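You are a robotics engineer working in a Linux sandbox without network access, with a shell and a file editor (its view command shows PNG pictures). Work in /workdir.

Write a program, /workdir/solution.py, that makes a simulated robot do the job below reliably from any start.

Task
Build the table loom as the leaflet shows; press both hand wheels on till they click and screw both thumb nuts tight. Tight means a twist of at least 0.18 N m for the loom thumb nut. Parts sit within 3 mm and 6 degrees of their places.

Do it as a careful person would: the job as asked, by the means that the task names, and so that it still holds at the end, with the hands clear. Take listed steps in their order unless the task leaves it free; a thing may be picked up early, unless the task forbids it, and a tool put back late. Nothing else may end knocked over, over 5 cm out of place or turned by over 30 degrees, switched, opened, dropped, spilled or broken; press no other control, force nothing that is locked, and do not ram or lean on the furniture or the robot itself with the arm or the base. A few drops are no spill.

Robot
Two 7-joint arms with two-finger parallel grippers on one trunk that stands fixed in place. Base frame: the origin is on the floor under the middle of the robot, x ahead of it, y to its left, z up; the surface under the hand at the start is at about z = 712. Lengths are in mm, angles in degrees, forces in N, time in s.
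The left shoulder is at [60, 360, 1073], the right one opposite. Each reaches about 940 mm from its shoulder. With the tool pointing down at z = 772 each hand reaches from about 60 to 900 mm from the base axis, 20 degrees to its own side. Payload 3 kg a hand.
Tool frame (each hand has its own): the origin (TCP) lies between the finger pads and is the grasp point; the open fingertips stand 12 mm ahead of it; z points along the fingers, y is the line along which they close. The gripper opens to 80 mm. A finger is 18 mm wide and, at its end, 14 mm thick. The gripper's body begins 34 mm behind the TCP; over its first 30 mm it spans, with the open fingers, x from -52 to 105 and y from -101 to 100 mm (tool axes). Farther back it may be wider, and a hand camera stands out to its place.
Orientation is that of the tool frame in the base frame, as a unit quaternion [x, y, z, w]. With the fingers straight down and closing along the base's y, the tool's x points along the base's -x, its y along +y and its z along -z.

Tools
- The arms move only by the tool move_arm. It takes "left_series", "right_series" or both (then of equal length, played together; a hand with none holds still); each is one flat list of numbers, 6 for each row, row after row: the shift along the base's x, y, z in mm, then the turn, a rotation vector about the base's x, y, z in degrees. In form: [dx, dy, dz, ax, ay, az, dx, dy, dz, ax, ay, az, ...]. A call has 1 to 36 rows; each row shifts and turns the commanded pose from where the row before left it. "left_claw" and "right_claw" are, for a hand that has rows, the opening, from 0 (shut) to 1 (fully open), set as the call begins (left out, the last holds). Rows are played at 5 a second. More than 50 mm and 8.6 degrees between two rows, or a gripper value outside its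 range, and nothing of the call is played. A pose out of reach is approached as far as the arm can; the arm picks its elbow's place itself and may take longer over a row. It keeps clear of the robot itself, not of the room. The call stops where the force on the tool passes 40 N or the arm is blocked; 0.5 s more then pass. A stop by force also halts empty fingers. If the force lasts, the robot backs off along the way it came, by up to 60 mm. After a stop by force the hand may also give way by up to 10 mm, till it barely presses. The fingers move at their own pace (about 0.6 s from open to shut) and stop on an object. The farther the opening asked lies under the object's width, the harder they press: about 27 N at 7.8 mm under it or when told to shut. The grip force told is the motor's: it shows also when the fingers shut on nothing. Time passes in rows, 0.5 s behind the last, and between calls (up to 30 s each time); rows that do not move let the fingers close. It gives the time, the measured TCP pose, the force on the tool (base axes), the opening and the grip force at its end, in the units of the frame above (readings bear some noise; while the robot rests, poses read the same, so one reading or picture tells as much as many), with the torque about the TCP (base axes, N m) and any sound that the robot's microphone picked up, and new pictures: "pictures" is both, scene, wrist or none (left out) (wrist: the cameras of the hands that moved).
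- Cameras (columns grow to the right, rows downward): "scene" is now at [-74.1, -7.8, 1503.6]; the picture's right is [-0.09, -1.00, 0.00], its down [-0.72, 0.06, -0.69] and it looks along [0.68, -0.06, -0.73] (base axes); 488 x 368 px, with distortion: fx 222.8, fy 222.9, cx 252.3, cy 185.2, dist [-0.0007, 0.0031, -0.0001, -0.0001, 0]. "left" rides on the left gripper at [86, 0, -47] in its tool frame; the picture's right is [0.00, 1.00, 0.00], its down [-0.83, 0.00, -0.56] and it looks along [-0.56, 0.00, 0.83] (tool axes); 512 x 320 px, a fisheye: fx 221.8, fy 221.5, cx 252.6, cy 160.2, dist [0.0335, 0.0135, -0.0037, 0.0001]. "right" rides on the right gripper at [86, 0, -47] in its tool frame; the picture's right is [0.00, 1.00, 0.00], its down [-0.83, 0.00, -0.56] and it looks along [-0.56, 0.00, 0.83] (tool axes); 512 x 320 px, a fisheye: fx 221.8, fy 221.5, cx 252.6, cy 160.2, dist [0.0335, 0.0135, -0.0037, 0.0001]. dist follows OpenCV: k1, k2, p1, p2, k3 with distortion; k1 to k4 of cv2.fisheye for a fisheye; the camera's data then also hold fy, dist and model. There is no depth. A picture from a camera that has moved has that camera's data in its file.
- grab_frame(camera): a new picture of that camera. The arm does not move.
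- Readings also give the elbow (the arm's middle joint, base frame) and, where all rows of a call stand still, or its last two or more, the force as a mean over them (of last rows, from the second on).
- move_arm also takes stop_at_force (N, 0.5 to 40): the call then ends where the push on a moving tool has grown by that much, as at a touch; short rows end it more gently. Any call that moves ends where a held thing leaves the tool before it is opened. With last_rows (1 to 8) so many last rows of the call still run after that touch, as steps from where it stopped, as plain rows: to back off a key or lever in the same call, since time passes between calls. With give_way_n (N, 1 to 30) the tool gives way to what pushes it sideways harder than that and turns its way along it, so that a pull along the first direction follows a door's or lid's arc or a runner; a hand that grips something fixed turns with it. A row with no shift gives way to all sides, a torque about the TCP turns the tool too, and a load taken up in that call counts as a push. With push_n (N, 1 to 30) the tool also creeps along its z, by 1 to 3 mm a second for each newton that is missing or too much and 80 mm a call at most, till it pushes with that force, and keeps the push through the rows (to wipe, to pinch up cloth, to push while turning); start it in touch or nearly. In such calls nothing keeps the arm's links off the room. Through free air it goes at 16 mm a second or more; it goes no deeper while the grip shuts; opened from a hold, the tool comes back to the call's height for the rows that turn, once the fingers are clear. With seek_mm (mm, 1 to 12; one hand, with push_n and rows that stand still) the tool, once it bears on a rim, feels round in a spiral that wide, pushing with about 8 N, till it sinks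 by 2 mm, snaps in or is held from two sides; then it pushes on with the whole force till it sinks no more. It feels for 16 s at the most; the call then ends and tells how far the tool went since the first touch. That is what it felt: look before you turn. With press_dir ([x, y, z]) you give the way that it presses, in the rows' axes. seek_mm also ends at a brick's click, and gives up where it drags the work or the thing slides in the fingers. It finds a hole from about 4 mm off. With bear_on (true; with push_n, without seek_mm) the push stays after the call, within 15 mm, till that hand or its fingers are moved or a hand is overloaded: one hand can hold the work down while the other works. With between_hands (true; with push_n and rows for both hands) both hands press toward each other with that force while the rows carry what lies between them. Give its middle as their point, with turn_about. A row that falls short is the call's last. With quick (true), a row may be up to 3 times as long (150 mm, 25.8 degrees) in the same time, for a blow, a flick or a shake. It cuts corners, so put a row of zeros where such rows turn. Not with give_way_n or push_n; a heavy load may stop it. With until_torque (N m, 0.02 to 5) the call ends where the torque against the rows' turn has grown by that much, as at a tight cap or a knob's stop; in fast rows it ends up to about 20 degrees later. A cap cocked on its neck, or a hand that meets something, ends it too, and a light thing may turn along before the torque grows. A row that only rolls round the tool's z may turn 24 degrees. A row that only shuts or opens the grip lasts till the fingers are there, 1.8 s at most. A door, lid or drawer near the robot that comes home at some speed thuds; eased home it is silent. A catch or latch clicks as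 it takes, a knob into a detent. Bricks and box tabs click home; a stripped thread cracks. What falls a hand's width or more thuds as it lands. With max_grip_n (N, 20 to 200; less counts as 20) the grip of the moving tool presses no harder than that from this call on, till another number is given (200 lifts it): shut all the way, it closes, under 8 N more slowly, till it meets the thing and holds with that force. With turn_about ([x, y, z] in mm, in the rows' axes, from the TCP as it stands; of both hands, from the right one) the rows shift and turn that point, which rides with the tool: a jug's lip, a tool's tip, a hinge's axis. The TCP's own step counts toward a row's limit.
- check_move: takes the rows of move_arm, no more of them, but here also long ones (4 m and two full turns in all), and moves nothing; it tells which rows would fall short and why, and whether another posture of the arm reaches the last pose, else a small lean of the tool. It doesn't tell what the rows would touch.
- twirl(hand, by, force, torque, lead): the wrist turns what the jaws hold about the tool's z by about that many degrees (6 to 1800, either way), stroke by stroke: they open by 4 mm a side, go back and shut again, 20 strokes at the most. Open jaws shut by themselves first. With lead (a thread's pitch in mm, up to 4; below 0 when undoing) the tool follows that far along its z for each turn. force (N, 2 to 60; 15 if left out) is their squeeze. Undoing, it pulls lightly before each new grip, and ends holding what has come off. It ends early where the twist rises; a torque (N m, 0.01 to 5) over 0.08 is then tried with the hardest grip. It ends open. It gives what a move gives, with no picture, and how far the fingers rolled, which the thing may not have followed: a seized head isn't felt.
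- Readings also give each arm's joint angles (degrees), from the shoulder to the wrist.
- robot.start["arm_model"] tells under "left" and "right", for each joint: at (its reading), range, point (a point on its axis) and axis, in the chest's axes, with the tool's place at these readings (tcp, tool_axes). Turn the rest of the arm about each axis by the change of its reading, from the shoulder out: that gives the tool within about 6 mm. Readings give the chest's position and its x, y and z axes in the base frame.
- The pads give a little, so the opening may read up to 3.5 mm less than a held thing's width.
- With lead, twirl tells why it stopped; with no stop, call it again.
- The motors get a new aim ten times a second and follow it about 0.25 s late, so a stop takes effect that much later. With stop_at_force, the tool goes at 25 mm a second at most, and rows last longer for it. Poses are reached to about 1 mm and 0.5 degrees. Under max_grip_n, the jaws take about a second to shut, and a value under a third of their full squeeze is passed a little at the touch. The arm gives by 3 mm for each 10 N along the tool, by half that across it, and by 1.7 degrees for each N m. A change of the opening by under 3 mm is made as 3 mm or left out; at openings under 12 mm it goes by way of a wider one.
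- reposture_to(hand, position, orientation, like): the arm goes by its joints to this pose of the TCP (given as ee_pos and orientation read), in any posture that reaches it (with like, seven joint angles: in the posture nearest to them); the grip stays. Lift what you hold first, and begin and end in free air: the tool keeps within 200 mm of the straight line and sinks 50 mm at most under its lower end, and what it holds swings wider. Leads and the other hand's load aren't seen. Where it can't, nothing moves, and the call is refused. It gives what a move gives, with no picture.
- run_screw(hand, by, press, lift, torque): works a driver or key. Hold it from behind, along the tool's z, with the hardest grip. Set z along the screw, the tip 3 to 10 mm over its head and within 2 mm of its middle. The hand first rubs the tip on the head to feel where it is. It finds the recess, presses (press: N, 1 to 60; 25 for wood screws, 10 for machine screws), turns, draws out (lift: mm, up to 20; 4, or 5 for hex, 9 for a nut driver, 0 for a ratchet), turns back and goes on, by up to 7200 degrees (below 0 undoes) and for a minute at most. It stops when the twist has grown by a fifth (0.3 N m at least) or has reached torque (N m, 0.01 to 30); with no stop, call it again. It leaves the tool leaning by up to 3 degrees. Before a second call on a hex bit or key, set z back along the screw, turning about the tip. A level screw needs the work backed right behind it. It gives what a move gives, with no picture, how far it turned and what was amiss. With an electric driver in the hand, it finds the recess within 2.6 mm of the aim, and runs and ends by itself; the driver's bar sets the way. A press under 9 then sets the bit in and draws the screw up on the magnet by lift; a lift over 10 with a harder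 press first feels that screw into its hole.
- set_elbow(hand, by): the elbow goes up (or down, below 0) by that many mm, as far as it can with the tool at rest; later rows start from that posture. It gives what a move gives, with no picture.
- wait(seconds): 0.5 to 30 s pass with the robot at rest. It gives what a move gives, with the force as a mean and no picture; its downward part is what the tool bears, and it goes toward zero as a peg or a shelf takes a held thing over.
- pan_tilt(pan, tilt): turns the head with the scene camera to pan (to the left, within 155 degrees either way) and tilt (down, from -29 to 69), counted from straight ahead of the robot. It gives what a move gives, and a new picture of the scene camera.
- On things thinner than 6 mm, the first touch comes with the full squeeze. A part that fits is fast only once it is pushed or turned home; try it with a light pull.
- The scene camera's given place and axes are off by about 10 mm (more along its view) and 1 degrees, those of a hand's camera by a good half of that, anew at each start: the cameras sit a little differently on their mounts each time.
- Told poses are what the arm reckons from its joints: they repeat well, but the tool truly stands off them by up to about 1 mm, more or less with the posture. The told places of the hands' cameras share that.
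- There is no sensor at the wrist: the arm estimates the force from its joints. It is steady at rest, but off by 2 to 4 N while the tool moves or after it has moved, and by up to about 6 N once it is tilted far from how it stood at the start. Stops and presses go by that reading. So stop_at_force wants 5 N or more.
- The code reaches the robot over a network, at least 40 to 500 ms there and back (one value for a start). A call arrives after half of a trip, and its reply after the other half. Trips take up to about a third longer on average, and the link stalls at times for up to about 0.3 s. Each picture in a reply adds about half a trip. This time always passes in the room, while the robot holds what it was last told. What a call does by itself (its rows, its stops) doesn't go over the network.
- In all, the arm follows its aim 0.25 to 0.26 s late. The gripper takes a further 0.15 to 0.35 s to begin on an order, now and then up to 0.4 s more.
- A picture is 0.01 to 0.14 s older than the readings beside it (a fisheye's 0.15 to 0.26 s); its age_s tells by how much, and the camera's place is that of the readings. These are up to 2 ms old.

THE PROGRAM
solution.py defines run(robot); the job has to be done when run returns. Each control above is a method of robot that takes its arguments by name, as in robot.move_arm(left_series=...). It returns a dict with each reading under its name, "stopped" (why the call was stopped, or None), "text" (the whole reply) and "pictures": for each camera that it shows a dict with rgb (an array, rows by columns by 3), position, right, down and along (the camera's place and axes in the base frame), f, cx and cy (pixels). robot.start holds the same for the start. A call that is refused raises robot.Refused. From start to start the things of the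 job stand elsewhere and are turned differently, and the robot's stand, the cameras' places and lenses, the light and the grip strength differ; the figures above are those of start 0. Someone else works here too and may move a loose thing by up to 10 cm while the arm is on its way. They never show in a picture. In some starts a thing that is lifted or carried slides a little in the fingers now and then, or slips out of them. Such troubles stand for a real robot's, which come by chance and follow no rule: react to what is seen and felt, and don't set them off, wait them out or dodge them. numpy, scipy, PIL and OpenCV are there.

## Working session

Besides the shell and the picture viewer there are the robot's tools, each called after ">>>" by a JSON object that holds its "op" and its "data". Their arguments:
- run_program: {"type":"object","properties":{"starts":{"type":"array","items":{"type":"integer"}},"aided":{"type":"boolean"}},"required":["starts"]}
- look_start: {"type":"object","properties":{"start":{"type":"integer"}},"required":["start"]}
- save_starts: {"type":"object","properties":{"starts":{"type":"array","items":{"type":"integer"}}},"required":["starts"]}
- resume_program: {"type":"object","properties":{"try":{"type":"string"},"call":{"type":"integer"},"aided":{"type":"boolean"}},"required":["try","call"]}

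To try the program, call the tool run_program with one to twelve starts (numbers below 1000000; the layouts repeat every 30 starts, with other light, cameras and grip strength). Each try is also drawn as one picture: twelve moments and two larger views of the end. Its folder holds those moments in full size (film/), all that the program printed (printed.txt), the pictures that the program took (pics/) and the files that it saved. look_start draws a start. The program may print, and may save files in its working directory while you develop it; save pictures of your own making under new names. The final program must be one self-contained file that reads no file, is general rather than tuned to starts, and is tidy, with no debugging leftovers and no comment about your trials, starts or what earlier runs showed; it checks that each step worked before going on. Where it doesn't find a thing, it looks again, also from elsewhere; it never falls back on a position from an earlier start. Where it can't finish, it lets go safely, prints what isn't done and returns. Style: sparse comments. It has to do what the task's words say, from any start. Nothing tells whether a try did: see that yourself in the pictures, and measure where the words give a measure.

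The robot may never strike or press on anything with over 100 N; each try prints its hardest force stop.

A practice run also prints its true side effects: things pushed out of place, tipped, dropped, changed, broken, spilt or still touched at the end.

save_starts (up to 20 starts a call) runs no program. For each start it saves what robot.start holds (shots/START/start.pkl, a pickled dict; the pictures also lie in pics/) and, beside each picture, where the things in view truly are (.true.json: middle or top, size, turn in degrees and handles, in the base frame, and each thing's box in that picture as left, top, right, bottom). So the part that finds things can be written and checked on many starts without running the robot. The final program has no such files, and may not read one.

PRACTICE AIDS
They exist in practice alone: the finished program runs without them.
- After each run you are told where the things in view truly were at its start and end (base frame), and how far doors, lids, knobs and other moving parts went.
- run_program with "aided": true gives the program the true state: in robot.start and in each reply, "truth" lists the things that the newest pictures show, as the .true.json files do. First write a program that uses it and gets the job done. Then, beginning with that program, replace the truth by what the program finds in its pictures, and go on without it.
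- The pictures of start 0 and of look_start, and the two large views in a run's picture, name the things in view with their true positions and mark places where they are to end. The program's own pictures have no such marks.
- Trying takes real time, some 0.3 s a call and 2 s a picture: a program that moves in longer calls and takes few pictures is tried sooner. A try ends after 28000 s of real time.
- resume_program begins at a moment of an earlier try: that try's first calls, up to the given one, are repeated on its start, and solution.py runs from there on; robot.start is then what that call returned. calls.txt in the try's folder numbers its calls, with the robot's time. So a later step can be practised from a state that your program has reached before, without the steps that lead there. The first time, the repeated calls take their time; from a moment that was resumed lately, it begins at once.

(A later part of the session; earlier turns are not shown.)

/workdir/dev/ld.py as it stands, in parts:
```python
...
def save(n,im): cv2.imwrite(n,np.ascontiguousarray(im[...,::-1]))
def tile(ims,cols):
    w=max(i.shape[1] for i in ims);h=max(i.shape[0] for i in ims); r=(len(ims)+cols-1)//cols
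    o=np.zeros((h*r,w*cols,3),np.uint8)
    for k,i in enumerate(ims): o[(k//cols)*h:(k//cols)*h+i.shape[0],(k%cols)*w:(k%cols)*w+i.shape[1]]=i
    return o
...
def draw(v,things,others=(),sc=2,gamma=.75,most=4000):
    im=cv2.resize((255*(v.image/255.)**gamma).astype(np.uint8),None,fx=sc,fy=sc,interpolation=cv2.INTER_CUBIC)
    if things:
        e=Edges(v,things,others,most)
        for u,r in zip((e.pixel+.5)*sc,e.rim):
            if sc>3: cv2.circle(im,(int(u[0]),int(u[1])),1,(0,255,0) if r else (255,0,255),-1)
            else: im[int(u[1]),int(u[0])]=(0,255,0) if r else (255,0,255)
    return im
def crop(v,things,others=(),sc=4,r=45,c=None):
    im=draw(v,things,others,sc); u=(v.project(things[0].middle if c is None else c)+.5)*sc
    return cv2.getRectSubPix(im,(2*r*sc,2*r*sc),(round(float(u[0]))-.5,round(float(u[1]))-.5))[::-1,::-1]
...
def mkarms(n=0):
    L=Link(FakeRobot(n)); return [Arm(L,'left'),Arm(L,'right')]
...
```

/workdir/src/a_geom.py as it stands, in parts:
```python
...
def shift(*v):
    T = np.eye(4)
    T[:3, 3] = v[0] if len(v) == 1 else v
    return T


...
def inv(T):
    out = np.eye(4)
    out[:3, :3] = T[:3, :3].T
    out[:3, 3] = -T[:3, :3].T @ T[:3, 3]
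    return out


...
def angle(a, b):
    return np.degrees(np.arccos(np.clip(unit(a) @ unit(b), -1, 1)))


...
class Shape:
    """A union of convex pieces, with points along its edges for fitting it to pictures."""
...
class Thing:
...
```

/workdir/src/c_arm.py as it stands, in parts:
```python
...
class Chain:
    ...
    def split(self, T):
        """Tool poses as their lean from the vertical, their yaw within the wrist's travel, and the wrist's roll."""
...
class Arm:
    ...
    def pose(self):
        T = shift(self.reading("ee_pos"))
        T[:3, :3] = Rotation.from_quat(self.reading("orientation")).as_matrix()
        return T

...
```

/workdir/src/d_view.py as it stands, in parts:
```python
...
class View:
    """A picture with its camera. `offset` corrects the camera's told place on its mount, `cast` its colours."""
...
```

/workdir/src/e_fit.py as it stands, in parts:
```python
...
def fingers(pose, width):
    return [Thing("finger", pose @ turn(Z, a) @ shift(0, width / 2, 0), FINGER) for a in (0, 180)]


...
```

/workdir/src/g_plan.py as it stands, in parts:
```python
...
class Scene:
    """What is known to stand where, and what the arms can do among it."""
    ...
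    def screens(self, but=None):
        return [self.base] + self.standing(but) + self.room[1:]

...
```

>>> {"op": "run_program", "data": {"starts": [22,10,12,14], "aided": true}}

```text
start 22: the program ran to its end; ended at 904 s after 562 calls; force stops 0; side effects: none; picture: runs/015_start22/film.png
truly, at the start (base frame, mm): loom side middle [665.0, 235.0, 784.0], turned 0.0 degrees; loom side middle [665.0, 175.0, 784.0], turned 0.0 degrees; loom beam middle [727.0, -285.0, 731.0], turned -90.0 degrees; loom rod middle [735.0, -405.0, 726.0], turned -90.0 degrees; blue heddle middle [740.0, 115.0, 757.0], turned -90.0 degrees; loom beam middle [727.0, -345.0, 731.0], turned -90.0 degrees; loom rod middle [735.0, -455.0, 726.0], turned -90.0 degrees; yellow heddle middle [740.0, 60.0, 757.0], turned -90.0 degrees; bearing key middle [514.0, 191.0, 731.0], turned 138.0 degrees; bearing key middle [511.0, 139.0, 731.0], turned -61.0 degrees; bearing key middle [606.0, -14.0, 731.0], turned -21.0 degrees; bearing key middle [630.0, 95.0, 731.0], turned -146.0 degrees; loom top bar middle [543.0, -80.0, 731.0], turned 0.0 degrees; loom shuttle middle [575.0, -210.0, 726.0], turned -90.0 degrees; loom hand wheel middle [580.0, -284.0, 738.0], turned -90.0 degrees; loom thumb nut middle [523.0, -458.0, 724.0], turned 155.0 degrees
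truly, at the end (base frame, mm): loom side middle [657.0, -110.0, 788.0], turned -90.0 degrees; loom side middle [776.0, -109.0, 788.0], turned 90.0 degrees; loom beam middle [709.0, -9.0, 762.0], turned -90.0 degrees; loom rod middle [717.0, -47.0, 774.0], turned 90.0 degrees; blue heddle middle [718.0, -94.0, 791.0], turned -90.0 degrees; loom beam middle [710.0, -209.0, 762.0], turned -90.0 degrees; loom rod middle [716.0, -171.0, 774.0], turned -90.0 degrees; yellow heddle middle [740.0, 60.0, 757.0], turned -90.0 degrees; bearing key middle [657.0, -210.0, 783.0], turned 90.0 degrees; bearing key middle [657.0, -10.0, 783.0], turned -90.0 degrees; bearing key middle [776.0, -210.0, 783.0], turned -90.0 degrees; bearing key middle [776.0, -9.0, 783.0], turned -90.0 degrees; loom top bar middle [543.0, -80.0, 731.0], turned 0.0 degrees; loom shuttle middle [575.0, -210.0, 726.0], turned -90.0 degrees; loom hand wheel middle [636.0, -9.0, 762.0], turned -90.0 degrees; loom thumb nut middle [523.0, -458.0, 724.0], turned 155.0 degrees
left beam: the right hand did not get through: out of reach
yellow heddle: no way to take the yellow heddle
yellow heddle: no way to take the yellow heddle
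yellow heddle: no way to take the yellow heddle
yellow heddle: no way to take the yellow heddle
yellow heddle: no way to take the yellow heddle
yellow heddle: no way to take the yellow heddle
yellow heddle: no way to take the yellow heddle
Not done: yellow heddle, bar, far nut, near nut, shuttle

start 10: the program ran to its end; ended at 942 s after 643 calls; force stops 0; side effects: none; picture: runs/015_start10/film.png
truly, at the start (base frame, mm): loom side middle [665.0, 235.0, 784.0], turned 0.0 degrees; loom side middle [665.0, 175.0, 784.0], turned 0.0 degrees; loom beam middle [727.0, -285.0, 731.0], turned -90.0 degrees; loom rod middle [735.0, -405.0, 726.0], turned -90.0 degrees; blue heddle middle [740.0, 115.0, 757.0], turned -90.0 degrees; loom beam middle [727.0, -345.0, 731.0], turned -90.0 degrees; loom rod middle [735.0, -455.0, 726.0], turned -90.0 degrees; yellow heddle middle [740.0, 60.0, 757.0], turned -90.0 degrees; bearing key middle [610.0, -33.0, 731.0], turned -52.0 degrees; bearing key middle [566.0, 62.0, 731.0], turned 93.0 degrees; bearing key middle [520.0, 146.0, 731.0], turned 6.0 degrees; bearing key middle [597.0, -151.0, 731.0], turned -71.0 degrees; loom top bar middle [543.0, -80.0, 731.0], turned 0.0 degrees; loom shuttle middle [514.0, -203.0, 726.0], turned 97.0 degrees; loom hand wheel middle [580.0, -284.0, 738.0], turned -90.0 degrees; loom thumb nut middle [614.0, -394.0, 724.0], turned 19.0 degrees
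truly, at the end (base frame, mm): loom side middle [657.0, -110.0, 788.0], turned -90.0 degrees; loom side middle [776.0, -110.0, 788.0], turned 90.0 degrees; loom beam middle [710.0, -10.0, 762.0], turned -89.0 degrees; loom rod middle [735.0, -404.0, 726.0], turned -90.0 degrees; blue heddle middle [740.0, 115.0, 757.0], turned -90.0 degrees; loom beam middle [710.0, -210.0, 762.0], turned -90.0 degrees; loom rod middle [735.0, -454.0, 726.0], turned -90.0 degrees; yellow heddle middle [740.0, 60.0, 757.0], turned -90.0 degrees; bearing key middle [776.0, -210.0, 783.0], turned 90.0 degrees; bearing key middle [657.0, -211.0, 783.0], turned 90.0 degrees; bearing key middle [656.0, -11.0, 783.0], turned 91.0 degrees; bearing key middle [777.0, -10.0, 783.0], turned 90.0 degrees; loom top bar middle [543.0, -80.0, 731.0], turned 0.0 degrees; loom shuttle middle [514.0, -203.0, 726.0], turned 97.0 degrees; loom hand wheel middle [636.0, -11.0, 762.0], turned -89.0 degrees; loom thumb nut middle [614.0, -394.0, 724.0], turned 19.0 degrees
far left key: no grip on the key
far left key: the key is not as last seen
far left key: lost the key
far left key: no grip on the key
far left key: no grip on the key
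far left key: no grip on the key
left wheel: the left hand did not get through: out of reach
left wheel: no hold on the loom
right wheel: no hold on the loom
right wheel: no hold on the loom
right wheel: no hold on the loom
right wheel: no hold on the loom
right wheel: no hold on the loom
right wheel: the wheel does not click
Not done: right wheel, left rod, right rod, blue heddle, yellow heddle, bar, far nut, near nut, shuttle

start 12: the program ran to its end; ended at 741 s after 445 calls; force stops 0; side effects: none; picture: runs/015_start12/film.png
truly, at the start (base frame, mm): loom side middle [665.0, 235.0, 784.0], turned 0.0 degrees; loom side middle [665.0, 175.0, 784.0], turned 0.0 degrees; loom beam middle [728.0, -284.0, 731.0], turned -90.0 degrees; loom rod middle [735.0, -404.0, 726.0], turned -90.0 degrees; blue heddle middle [740.0, 115.0, 757.0], turned -90.0 degrees; loom beam middle [728.0, -344.0, 731.0], turned -90.0 degrees; loom rod middle [735.0, -454.0, 726.0], turned -90.0 degrees; yellow heddle middle [740.0, 60.0, 757.0], turned -90.0 degrees; bearing key middle [607.0, 281.0, 725.0], turned 8.0 degrees; bearing key middle [515.0, 141.0, 731.0], turned -144.0 degrees; bearing key middle [604.0, -16.0, 731.0], turned -106.0 degrees; bearing key middle [599.0, 27.0, 731.0], turned 119.0 degrees; loom top bar middle [543.0, -80.0, 731.0], turned 0.0 degrees; loom shuttle middle [519.0, -347.0, 726.0], turned -16.0 degrees; loom hand wheel middle [580.0, -284.0, 738.0], turned -90.0 degrees; loom thumb nut middle [580.0, -228.0, 724.0], turned 131.0 degrees
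truly, at the end (base frame, mm): loom side middle [657.0, -110.0, 788.0], turned -90.0 degrees; loom side middle [784.0, -110.0, 789.0], turned 90.0 degrees; loom beam middle [710.0, -9.0, 762.0], turned -90.0 degrees; loom rod middle [735.0, -404.0, 726.0], turned -90.0 degrees; blue heddle middle [740.0, 115.0, 757.0], turned -90.0 degrees; loom beam middle [714.0, -209.0, 763.0], turned -90.0 degrees; loom rod middle [735.0, -454.0, 726.0], turned -90.0 degrees; yellow heddle middle [740.0, 60.0, 757.0], turned -90.0 degrees; bearing key middle [657.0, -10.0, 783.0], turned -89.0 degrees; bearing key middle [657.0, -210.0, 783.0], turned -90.0 degrees; bearing key middle [783.0, -9.0, 783.0], turned 90.0 degrees; bearing key middle [784.0, -209.0, 783.0], turned -90.0 degrees; loom top bar middle [543.0, -80.0, 731.0], turned 0.0 degrees; loom shuttle middle [519.0, -347.0, 726.0], turned -16.0 degrees; loom hand wheel middle [637.0, -9.0, 762.0], turned -90.0 degrees; loom thumb nut middle [580.0, -228.0, 724.0], turned 131.0 degrees
right wheel: no hold on the loom
right wheel: no hold on the loom
right wheel: no hold on the loom
right wheel: no hold on the loom
right wheel: no hold on the loom
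right wheel: no hold on the loom
Not done: right wheel, left rod, right rod, blue heddle, yellow heddle, bar, far nut, near nut, shuttle

start 14: the program ran to its end; ended at 210 s after 67 calls; force stops 0; side effects: none; picture: runs/015_start14/film.png
truly, at the start (base frame, mm): loom side middle [665.0, 235.0, 784.0], turned 0.0 degrees; loom side middle [665.0, 175.0, 784.0], turned 0.0 degrees; loom beam middle [727.0, -285.0, 731.0], turned -90.0 degrees; loom rod middle [735.0, -405.0, 726.0], turned -90.0 degrees; blue heddle middle [740.0, 115.0, 757.0], turned -90.0 degrees; loom beam middle [727.0, -345.0, 731.0], turned -90.0 degrees; loom rod middle [735.0, -455.0, 726.0], turned -90.0 degrees; yellow heddle middle [740.0, 60.0, 757.0], turned -90.0 degrees; bearing key middle [569.0, 57.0, 731.0], turned -156.0 degrees; bearing key middle [498.0, 57.0, 725.0], turned -28.0 degrees; bearing key middle [593.0, 285.0, 725.0], turned 88.0 degrees; bearing key middle [495.0, 129.0, 725.0], turned -84.0 degrees; loom top bar middle [543.0, -80.0, 731.0], turned 0.0 degrees; loom shuttle middle [599.0, -167.0, 726.0], turned -170.0 degrees; loom hand wheel middle [580.0, -284.0, 738.0], turned -90.0 degrees; loom thumb nut middle [516.0, -321.0, 724.0], turned -91.0 degrees
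truly, at the end (base frame, mm): loom side middle [665.0, 235.0, 784.0], turned 0.0 degrees; loom side middle [665.0, 175.0, 784.0], turned 0.0 degrees; loom beam middle [727.0, -285.0, 731.0], turned -90.0 degrees; loom rod middle [735.0, -405.0, 726.0], turned -90.0 degrees; blue heddle middle [740.0, 115.0, 757.0], turned -90.0 degrees; loom beam middle [727.0, -345.0, 731.0], turned -90.0 degrees; loom rod middle [735.0, -455.0, 726.0], turned -90.0 degrees; yellow heddle middle [740.0, 60.0, 757.0], turned -90.0 degrees; bearing key middle [569.0, 57.0, 731.0], turned -156.0 degrees; bearing key middle [498.0, 57.0, 725.0], turned -28.0 degrees; bearing key middle [593.0, 285.0, 725.0], turned 88.0 degrees; bearing key middle [495.0, 129.0, 725.0], turned -84.0 degrees; loom top bar middle [543.0, -80.0, 731.0], turned 0.0 degrees; loom shuttle middle [599.0, -167.0, 726.0], turned -170.0 degrees; loom hand wheel middle [580.0, -284.0, 738.0], turned -90.0 degrees; loom thumb nut middle [516.0, -321.0, 724.0], turned -91.0 degrees
near side: no way to take the shuttle
near side: no way to take the shuttle
near side: no way to take the shuttle
near side: no way to take the shuttle
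near side: no way to take the shuttle
near side: no way to take the shuttle
near side: no way to take the shuttle
Not done: near side, far side, left beam, right beam, far left key, near left key, far right key, near right key, left wheel, right wheel, left rod, right rod, blue heddle, yellow heddle, bar, far nut, near nut, shuttle
```

```bash
cd /workdir; cut -c1-170 runs/015_start22/log.txt | head -150
```

```text
   0    0.0 survey
   0    0.0  kit [718.0 -116.0 732.0] yaw 0.00 by [718.0 -116.0 732.0]
  17   29.1  kit [714.0 -110.0 733.0] yaw -0.01 by [-4.0 6.0 1.0]
  34   66.3  kit [714.6 -108.6 734.3] yaw 0.08 by [0.6 1.3 1.3]
  34   66.3  track side (v5,v3) mark 1.23 [-0.1 -1.1 -2.2 -0.3 -0.0 -0.1] TRUE err[-1.0 0.1 1.6] yaw 0.0/0 tilt 0.1/0
  34   66.3  track side (v9,v3,v7) mark 1.10 [-0.3 -1.3 -1.4 -0.2 -0.2 -0.1] TRUE err[-1.1 -0.2 2.2] yaw 0.0/0 tilt 0.1/0
  34   66.3  track beam (v30,v26,v24) mark 1.41 [0.0 0.1 -0.4 0.2 0.3 -0.2] TRUE err[-0.4 1.5 1.5] yaw 179.9/90 tilt 0.4/90
  34   66.3  track beam (v26,v30,v22) mark 1.37 [0.5 0.1 0.3 0.1 -0.0 -0.0] TRUE err[0.1 1.5 2.0] yaw 0.0/90 tilt 0.2/90
  34   66.3  track wheel (v24,v28,v34) mark 1.68 [0.1 0.7 0.0 0.0 -0.2 0.2] TRUE err[-0.1 1.4 2.0] yaw 0.3/90 tilt 0.2/90
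  34   66.3  track wheel (v24,v34,v22) mark 1.63 [0.4 0.3 -0.2 -0.0 -0.2 1.0] TRUE err[0.3 -59.1 1.6] yaw 1.1/90 tilt 0.2/90
  34   66.3  track rod (v22,v26,v20) mark 1.67 [-0.0 -0.2 0.3 0.0 0.5 -0.1] TRUE err[-0.1 1.2 1.8] yaw 179.9/90 tilt 0.6/90
  34   66.3  track rod (v22,v20,v26) mark 1.68 [0.0 0.0 0.4 0.0 0.5 0.0] TRUE err[0.1 1.4 1.8] yaw 0.1/90 tilt 0.5/90
  34   66.3  track yellow heddle (v9,v13,v7) mark 1.39 [-0.6 -1.5 -1.2 -0.3 0.2 -0.1] TRUE err[-1.3 -0.2 2.1] yaw 180.0/90 tilt 0.3/0
  34   66.3  track blue heddle (v9,v13,v7) mark 1.18 [-0.6 -1.3 -1.8 -0.3 0.4 0.2] TRUE err[-1.3 0.1 1.6] yaw 0.2/90 tilt 0.4/0
  34   66.3  track bar (v11,v28,v15) mark 1.32 [0.3 -0.7 -0.5 -0.0 -0.7 0.0] TRUE err[-0.2 0.4 2.0] yaw 90.1/0 tilt 0.6/0
  34   66.3   identify (v17,v7,v9) key[-85.6 203.4 -1.5] mark 1.24 rival 0.90 up [0.0 -0.0 1.0]
  34   66.3   identify (v11,v15,v17) key[-109.7 94.9 -2.0] mark 1.43 rival 0.95 up [-0.0 -0.0 1.0]
  34   66.3   identify (v5,v3,v7) key[-200.9 300.0 -2.8] mark 1.29 rival 0.86 up [-0.0 -0.0 1.0]
  34   66.3   identify (v7,v5,v3) key[-203.9 247.8 -2.5] mark 1.32 rival 0.96 up [-0.0 -0.0 1.0]
  34   66.3   identify (v22,v24,v34) key[-231.3 -355.3 -10.7] mark 0.45 rival 0.44 up [0.0 1.0 0.0]
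  34   66.3   identify (v32,v34,v26) key[170.5 -119.8 -7.0] mark 0.00 rival 0.00 up [0.0 -0.0 1.0]
  34   66.3   identify (v32,v34,v26) key[231.1 -129.8 -7.0] mark 0.00 rival 0.00 up [-0.0 0.0 -1.0]
  34   66.3  discover -> key[-109.7 94.9 -2.0] key[-203.9 247.8 -2.5] key[-200.9 300.0 -2.8] key[-85.6 203.4 -1.5]
  34   66.3   identify (v24,v28,v34) nut[-177.9 -199.7 -7.0] mark 1.54 rival 1.51 up [-0.0 -0.0 1.0]
  34   66.3   identify (v22,v20,v24) nut[-193.2 -348.2 -7.1] mark 1.31 rival 1.18 up [0.0 -0.0 1.0]
  34   66.3  discover -> nut[-177.9 -199.7 -7.0] nut[-193.2 -348.2 -7.1]
  34   66.3   identify (v28,v34,v32) shuttle[-140.5 -100.0 -5.6] mark 2.08 rival 0.82 up [0.0 -0.0 -1.0]
  34   66.3  discover -> shuttle[-140.5 -100.0 -5.6]
  34   66.3 ===== near side cpu 22
  34   66.3 inspect key[-109.7 94.9 -2.0]
  36   86.6  kit [714.6 -109.6 734.8] yaw -0.04 by [-0.0 -0.9 0.5]
  36   86.6  track key (v36) mark 1.64 [0.0 1.7 -0.7 0.2 -1.3 -2.1] TRUE err[-1.0 1.1 1.5] yaw 157.9/159 tilt 1.3/0
  38   91.0  kit [714.8 -108.9 733.9] yaw 0.04 by [0.2 0.6 -0.9]
  38   91.0  track key (v36,v38) mark 1.31 [0.7 1.2 0.0 1.0 -0.9 -2.3] TRUE err[-0.3 1.1 1.3] yaw 157.8/159 tilt 1.4/0
  38   91.0  identify (v36,v38) key[-109.1 95.8 -1.8] mark 1.35 rival 0.92 up [0.0 -0.0 1.0]
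  38   91.0 inspect -> key[-109.1 95.8 -1.8] up[0.0 -0.0 1.0]TRUE err[-0.4 0.8 1.5] yaw 158.7/159 tilt 0.0/0
  38   91.0 inspect key[-85.6 203.4 -1.5]
  42  101.0  kit [714.8 -109.7 734.4] yaw -0.05 by [0.0 -0.7 0.4]
  42  101.0  track key (v42) mark 1.27 [-0.4 1.6 -0.9 0.5 -0.2 1.7] TRUE err[-1.0 0.4 1.6] yaw 34.2/34 tilt 0.6/0
  46  110.6  kit [714.0 -109.0 734.0] yaw -0.01 by [-0.8 0.6 -0.4]
  46  110.6  track key (v42,v46) mark 1.18 [1.0 1.6 -0.2 0.7 -1.6 -1.5] TRUE err[-0.5 1.0 1.9] yaw 31.0/34 tilt 1.8/0
  46  110.6  identify (v42,v46) key[-84.7 205.1 -1.4] mark 1.19 rival 0.77 up [0.0 -0.0 1.0]
  46  110.6 inspect -> key[-84.7 205.1 -1.4] up[0.0 -0.0 1.0]TRUE err[-0.7 1.0 2.3] yaw 30.5/34 tilt 0.0/0
  46  110.6 carry key[-84.7 205.1 -1.4] (far left key,near left key,far right key,near right key) aside=True
  46  110.6  plan -> r c6.3 w18 o37 pick(l17 y29 m32) put(l15 y150 m45) hold[-2.1 0.0 12.7] ('stage', [-140.0, -310.0, -1.0], 0)
  46  110.6  grasp key[-84.7 205.1 -1.4] move
  50  122.0   kit [714.0 -109.6 734.3] yaw -0.09 by [-0.0 -0.5 0.3]
  50  122.0   track key (v50) mark 1.27 [0.8 0.1 -0.2 -0.2 0.5 2.6] TRUE err[0.4 0.7 2.4] yaw 33.0/34 tilt 0.6/0
  55  128.9   . move_arm r [629.3 92.9 745.1] F [-1.4 -0.2 0.1] w 38.2 
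  57  132.1  . move_arm r [629.1 92.2 770.9] F [-1.0 -1.6 0.5] w 17.7 
  57  132.1  put right [-140.0 -310.0 -1.0] [0.0 0.0 8.0]
  61  139.1   kit [714.6 -108.9 735.4] yaw 0.19 by [0.6 0.7 1.1]
  61  139.1   track key (v61) mark 0.90 [-0.9 -0.4 -0.4 0.1 -1.1 -0.1] TRUE err[-1.2 1.2 2.2] yaw 150.4/150 tilt 1.1/1
  61  139.1   track key (v61) mark 0.89 [-4.1 0.2 1.2 -0.1 -2.8 0.0] TRUE err[-4.8 2.5 1.6] yaw 150.3/150 tilt 2.6/1
  66  144.0   kit [715.0 -108.9 735.5] yaw 0.15 by [0.4 -0.0 0.2]
  66  144.0   track key (v66) mark 0.87 [-0.2 0.2 0.5 -0.0 0.5 0.0] TRUE err[-1.6 1.4 1.8] yaw 150.3/150 tilt 0.7/1
  66  144.0   track key (v66) mark 0.89 [-1.4 0.2 1.4 -0.1 1.2 0.0] TRUE err[-2.8 2.1 1.2] yaw 150.3/150 tilt 1.4/1
  71  150.1    . move_arm r [578.4 -421.5 746.2] F [-2.2 -0.8 6.3] w 17.7 
  71  150.1   lower -> -0.60
  71  150.1  let_go right [0.0 -0.0 1.0]
  73  154.0 inspect shuttle[-140.5 -100.0 -5.6]
  76  157.2  kit [714.4 -110.5 734.9] yaw 0.01 by [-0.7 -1.6 -0.6]
  76  157.2  track shuttle (v76) mark 1.98 [-0.5 1.6 -2.0 -0.1 0.4 0.3] TRUE err[-1.7 1.1 1.1] yaw 0.2/90 tilt 179.6/0
  78  162.7  kit [715.5 -109.3 734.7] yaw 0.10 by [1.1 1.1 -0.3]
  78  162.7  track shuttle (v76,v78) mark 1.99 [-1.1 0.4 -0.5 0.5 -1.0 0.0] TRUE err[-1.0 0.9 2.4] yaw 180.0/90 tilt 178.9/0
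  78  162.7  identify (v76,v78) shuttle[-141.4 -99.6 -6.1] mark 1.88 rival 0.69 up [-0.0 0.0 -1.0]
  78  162.7 inspect -> shuttle[-141.6 -99.6 -6.1] up[0.0 -0.0 -1.0]TRUE err[-1.0 0.9 2.4] yaw 180.0/90 tilt 178.9/0
  78  162.7 carry side[-50.1 343.9 50.3] (near side)
  78  162.7  plan -> l c1.3 w12 o28 pick(l0 y0 m42) put(l0 y-89 m20) hold[-0.0 0.0 95.0] near side
  78  162.7  grasp side[-50.1 343.9 50.3] move
  81  171.4   kit [714.3 -110.5 732.8] yaw 0.05 by [-1.2 -1.2 -1.9]
  81  171.4   track side (v81) mark 1.40 [0.3 1.5 0.7 0.2 0.4 -0.1] TRUE err[-0.8 -0.3 0.8] yaw 179.9/0 tilt 0.5/0
  86  179.3   . move_arm l [664.8 234.8 823.4] F [-0.7 0.5 2.1] w 28.3 
  88  182.4  . move_arm l [664.2 234.9 848.3] F [-0.2 -0.6 -1.2] w 12.0 
  88  182.4  put left [-60.0 0.0 0.0] [0.0 0.0 17.0]
  92  189.9   kit [713.9 -110.5 732.9] yaw -0.02 by [-0.3 0.0 0.1]
  92  189.9   track side (v92) mark 1.18 [-0.3 -0.9 -1.2 0.3 -0.1 0.0] TRUE err[-1.3 0.5 1.3] yaw 90.2/90 tilt 0.3/0
  92  189.9   track side (v92) mark 1.19 [-0.2 -0.9 -1.4 0.3 -0.4 -0.0] TRUE err[-1.3 0.5 1.6] yaw 90.2/90 tilt 0.4/0
  97  194.8   kit [714.2 -110.8 733.5] yaw 0.07 by [0.2 -0.3 0.6]
  97  194.8   track side (v97) mark 1.15 [0.1 0.3 -0.9 0.0 -0.4 0.1] TRUE err[-1.0 0.3 1.2] yaw 89.5/90 tilt 0.6/1
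  97  194.8   track side (v97) mark 1.14 [0.2 0.3 -1.0 0.0 -0.5 0.1] TRUE err[-0.9 0.3 1.4] yaw 89.5/90 tilt 0.7/1
 102  201.3    . move_arm l [655.5 -110.1 835.1] F [-0.5 1.6 0.5] w 12.0 stopped in row 6 (left hand): touch
 103  202.7    . move_arm l [655.4 -110.7 833.9] F [-0.4 0.9 -0.2] w 12.0 stopped in row 3 (left hand): touch
 104  204.3    . move_arm l [655.6 -110.4 827.2] F [-2.5 3.0 8.3] w 12.0 
 104  204.3   lower -> 0.43
 104  204.3  let_go left [0.0 -0.0 1.0]
 107  207.9  kit [714.1 -110.9 733.2] yaw 0.06 by [-0.1 -0.1 -0.3]
 107  207.9   track side (v107) mark 1.03 [0.4 0.7 0.3 -0.2 0.0 -0.1] TRUE err[-0.5 0.6 2.0] yaw 89.9/90 tilt 0.1/0
 107  207.9  check_seat -> True
 107  207.9 ===== far side cpu 35
 107  207.9 carry side[-50.3 283.7 51.1] (far side)
 107  207.9  plan -> r c1.0 w12 o28 pick(l10 y0 m15) put(l10 y90 m23) hold[0.0 0.0 92.0] far side
 107  207.9  grasp side[-50.3 283.7 51.1] move
 111  220.5   kit [714.7 -109.5 733.2] yaw 0.10 by [0.6 1.4 0.0]
 111  220.5   track side (v111) mark 1.39 [0.7 1.7 0.6 -0.4 0.8 -0.4] TRUE err[-0.3 0.7 1.8] yaw 179.7/0 tilt 0.8/0
 116  229.2   . move_arm r [665.6 176.2 820.9] F [-0.4 -0.2 0.2] w 28.1 
 118  232.4  . move_arm r [665.7 175.9 845.0] F [-0.2 0.9 0.0] w 12.0 
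 118  232.4  put right [60.0 0.0 0.0] [0.0 0.0 17.0]
 122  240.1   kit [714.8 -110.3 734.6] yaw 0.15 by [0.1 -0.8 1.3]
 122  240.1   track side (v122) mark 0.78 [-0.2 0.4 -1.3 0.1 -0.7 0.2] TRUE err[-0.6 0.2 2.8] yaw 90.0/90 tilt 0.7/1
 122  240.1   track side (v122) mark 0.80 [-3.6 0.4 0.2 1.1 11.3 -0.7] TRUE err[0.2 -3.5 2.6] yaw 90.6/90 tilt 11.4/1
 126  244.1   kit [714.3 -110.2 734.6] yaw 0.23 by [-0.5 0.1 -0.0]
 126  244.1   track side (v126) mark 0.89 [0.3 -0.1 -0.3 0.1 -0.1 0.1] TRUE err[-0.7 0.4 2.3] yaw 89.9/90 tilt 0.2/0
 126  244.1   track side (v126) mark 0.88 [0.4 -0.1 -0.4 0.1 -0.2 0.1] TRUE err[-0.7 0.4 2.4] yaw 89.9/90 tilt 0.3/0
 131  250.8    . move_arm r [775.3 -109.3 824.8] F [-1.9 -1.9 7.6] w 12.0 
 132  252.0    . move_arm r [775.5 -109.3 824.8] F [-4.1 -2.3 14.3] w 12.0 
 132  252.0   lower -> 0.52
 132  252.0  let_go right [0.0 -0.0 1.0]
 135  256.0  kit [714.2 -109.9 734.4] yaw 0.21 by [-0.1 0.3 -0.2]
 135  256.0   track side (v135) mark 0.80 [0.0 -0.2 0.5 -0.0 -0.0 0.1] TRUE err[-0.8 1.0 3.3] yaw 90.4/90 tilt 0.1/0
 135  256.0  check_seat -> True
 135  256.0 ===== left beam cpu 38
 135  256.0 carry beam[11.8 -174.9 -1.4] (left beam)
 135  256.0  plan -> r c1.6 w25 o41 pick(l0 y180 m32) put(l0 y180 m23) hold[0.0 -0.0 6.0] left beam
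 135  256.0  grasp beam[11.8 -174.9 -1.4] move
 136  258.1   !! TROUBLE the right hand did not get through: out of reach
 136  258.1 ===== left beam cpu 38
 136  258.1 carry beam[11.8 -174.9 -1.4] (left beam)
 136  258.1  plan -> r c1.6 w25 o41 pick(l0 y180 m32) put(l0 y180 m23) hold[0.0 -0.0 6.0] left beam
 136  258.1  grasp beam[11.8 -174.9 -1.4] move
 139  263.6   kit [714.0 -109.6 734.6] yaw 0.19 by [-0.2 0.2 0.2]
 139  263.6   track beam (v139) mark 1.39 [0.6 0.5 0.3 -0.0 0.2 -0.1] TRUE err[-0.0 1.0 2.0] yaw 179.9/90 tilt 0.6/90
 144  270.5   . move_arm r [735.8 -283.4 738.0] F [-1.0 0.3 1.7] w 40.9 
 146  273.7  . move_arm r [735.8 -283.6 764.0] F [0.2 -1.3 0.9] w 24.2 
 146  273.7  put right [0.0 100.0 30.0] [0.0 0.0 36.0]
 150  280.0   kit [714.5 -109.8 734.5] yaw 0.12 by [0.5 -0.1 -0.1]
 150  280.0   track beam (v150) mark 0.85 [-2.7 -0.3 -0.7 0.1 0.5 0.1] TRUE err[-2.7 0.5 2.3] yaw 0.2/90 tilt 0.3/90
 150  280.0   track beam (v150) mark 0.87 [-2.8 -0.3 -0.7 0.1 0.5 0.1] TRUE err[-2.8 0.5 2.3] yaw 0.2/90 tilt 0.2/90
 155  285.0   kit [714.8 -109.8 734.5] yaw 0.13 by [0.3 0.0 -0.1]
 155  285.0   track beam (v155) mark 0.85 [0.3 0.0 0.2 0.0 -0.0 0.0] TRUE err[-3.2 0.1 2.8] yaw 0.4/91 tilt 0.3/90
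 155  285.0   track beam (v155) mark 0.84 [0.3 0.0 0.2 0.0 -0.0 0.0] TRUE err[-3.2 0.1 2.8] yaw 0.4/91 tilt 0.3/90
 160  291.4    . move_arm r [717.5 -10.2 797.0] F [-0.9 -0.5 1.5] w 24.2 stopped in row 5 (right hand): touch
 161  293.6    . move_arm r [717.9 -10.6 787.6] F [0.1 0.7 2.4] w 24.2 stopped in row 7 (right hand): touch
 162  295.1    . move_arm r [717.4 -10.5 787.1] F [-1.0 -0.1 2.1] w 24.2 stopped in row 4 (right hand): touch
 162  295.1   lower -> 17.69
 163  296.7   . move_arm r [717.2 -10.1 804.8] F [-0.8 -0.4 0.7] w 24.2 
 168  300.6   kit [714.5 -110.1 734.5] yaw 0.13 by [-0.3 -0.3 0.1]
 168  300.6   track beam (v168) mark 0.30 [-0.3 -0.9 -0.5 0.1 1.6 -0.4] TRUE err[-3.2 1.2 5.6] yaw 0.6/90 tilt 1.2/103
 168  300.6   track beam (v168) mark 0.76 [-1.4 -0.1 1.0 0.0 13.0 0.0] TRUE err[-3.1 0.5 2.1] yaw 0.2/90 tilt 12.5/103
 173  305.8   kit [714.8 -109.6 734.2] yaw 0.12 by [0.4 0.5 -0.4]
 173  305.8   track beam (v173) mark 1.06 [0.1 -0.2 0.4 -0.1 0.1 -0.2] TRUE err[-2.6 0.5 2.8] yaw 0.3/90 tilt 0.2/90
 173  305.8   track beam (v173) mark 1.05 [0.1 -0.3 0.4 -0.0 0.1 -0.2] TRUE err[-2.6 0.5 2.7] yaw 0.3/90 tilt 0.2/90
 178  314.1    . move_arm r [718.4 -10.5 770.4] F [0.8 0.4 1.4] w 24.2 stopped in row 13 (right hand): touch
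 178  314.1   lower -> 0.23
 178  314.1  let_go right [0.0 -0.0 1.0]
 181  317.6  kit [714.8 -110.0 734.0] yaw 0.14 by [-0.0 -0.4 -0.1]
 181  317.6   track beam (v181) mark 0.80 [0.0 0.5 0.4 -0.0 -0.0 0.1] TRUE err[-1.7 0.4 2.7] yaw 0.2/90 tilt 0.1/90
 181  317.6  check_seat -> True
 181  317.6 ===== right beam cpu 40
 181  317.6 carry beam[12.3 -234.9 -0.7] (right beam)
```

```bash
cd /workdir; cat >> dev/ld.py <<'EOF'
import json
class Run:
    def __init__(s,d):
        s.d='runs/'+d; s.S={x['n']:x for x in pickle.load(open(s.d+'/snaps.pkl','rb'))[0]}; s.start=int(d.split('start')[1])
        P=sorted(glob.glob(s.d+'/pics/*.png'),key=lambda f:int(os.path.basename(f).split('_')[0])); P=[p for p in P if 'scene' not in p and not os.path.basename(p).startswith('000')]
        s.P=dict(zip(sorted(s.S),P[len(P)-len(s.S):]))
    def view(s,n):
        x=s.S[n]; p=json.load(open(s.P[n][:-3]+'json')); p['rgb']=cv2.imread(s.P[n])[...,::-1]
        o,c,l,h,T,w=x['state']['arms'][x['arm']=='right']; v=View(p,o,c,fingers(T,w)); v.n=n; v.tool=T; v.width=w; v.arm=x['arm']; return v
    def scene(s,n):
        S=s.S[n]['state']; sc=Scene(S['kit'],mkarms(s.start%30)); sc.parts=[]
        for k,p,su,h in S['parts']: t=Thing(k,p); t.sure=su; t.handled=h; sc.parts.append(t)
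        sc.room=[Thing(k,p,Shape(pc,500 if k=='table' else 50)) for k,p,pc in S['room']]
        for x,(i,d,p) in zip(sc.seats,S['seats']): x.part=None if i is None else sc.parts[i]; x.done=d; x.pose=p
        for a,(o,c,l,h,T,w) in zip(sc.arms,S['arms']):
            a.offset=o; a.cast=c; a.load=None if l is None else sc.parts[l]; a.hold=h; a.aim=T
            if a.load: a.load.pose=T@inv(h)
        sc.arm=sc.arms[s.S[n]['arm']=='right']; return sc
def truekit(n): return shift(715,-110-{4:100,13:100,21:100,23:50}.get(n%30,0),732)
EOF
cat > dev/v.py <<'EOF'
# python3 dev/v.py run n.. [load|all|none|kind] [sc=2] [r=..]
exec(open('/workdir/dev/ld.py').read())
a=sys.argv[1:]; kw=dict(x.split('=') for x in a if '=' in x); what=kw.get('what','load'); ims=[]; sc_=int(kw.get('sc',2))
for x in a:
    if 'start' in x: R=Run(x)
    elif x.isdigit():
        n=int(x); v=R.view(n); sc=R.scene(n)
        T=[sc.arm.load] if what=='load' else [] if what=='none' else sc.screens()+[sc.mat]+[sc.arm.load]*bool(sc.arm.load) if what=='all' else sorted([t for t in sc.parts if t.kind==what],key=lambda t:angle(t.middle-v.eye,v.pose[:3,2]))
        O=[t for t in sc.screens() if t not in T]
        ims.append(crop(v,T,O,sc_,int(kw['r'])) if 'r' in kw else draw(v,T,O,sc_)[::-1,::-1])
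save('tmp/a.png',tile(ims,int(kw.get('cols',2))))
EOF
ls runs/015_start22/pics | head -12; cat runs/015_start22/pics/004_left.json; python3 dev/v.py 015_start22 150 122 61 92
```

```text
000_left.json
000_left.png
000_right.json
000_right.png
000_scene.json
000_scene.png
003_left.json
003_left.png
006_left.json
006_left.png
009_left.json
009_left.pngcat: runs/015_start22/pics/004_left.json: No such file or directory
```

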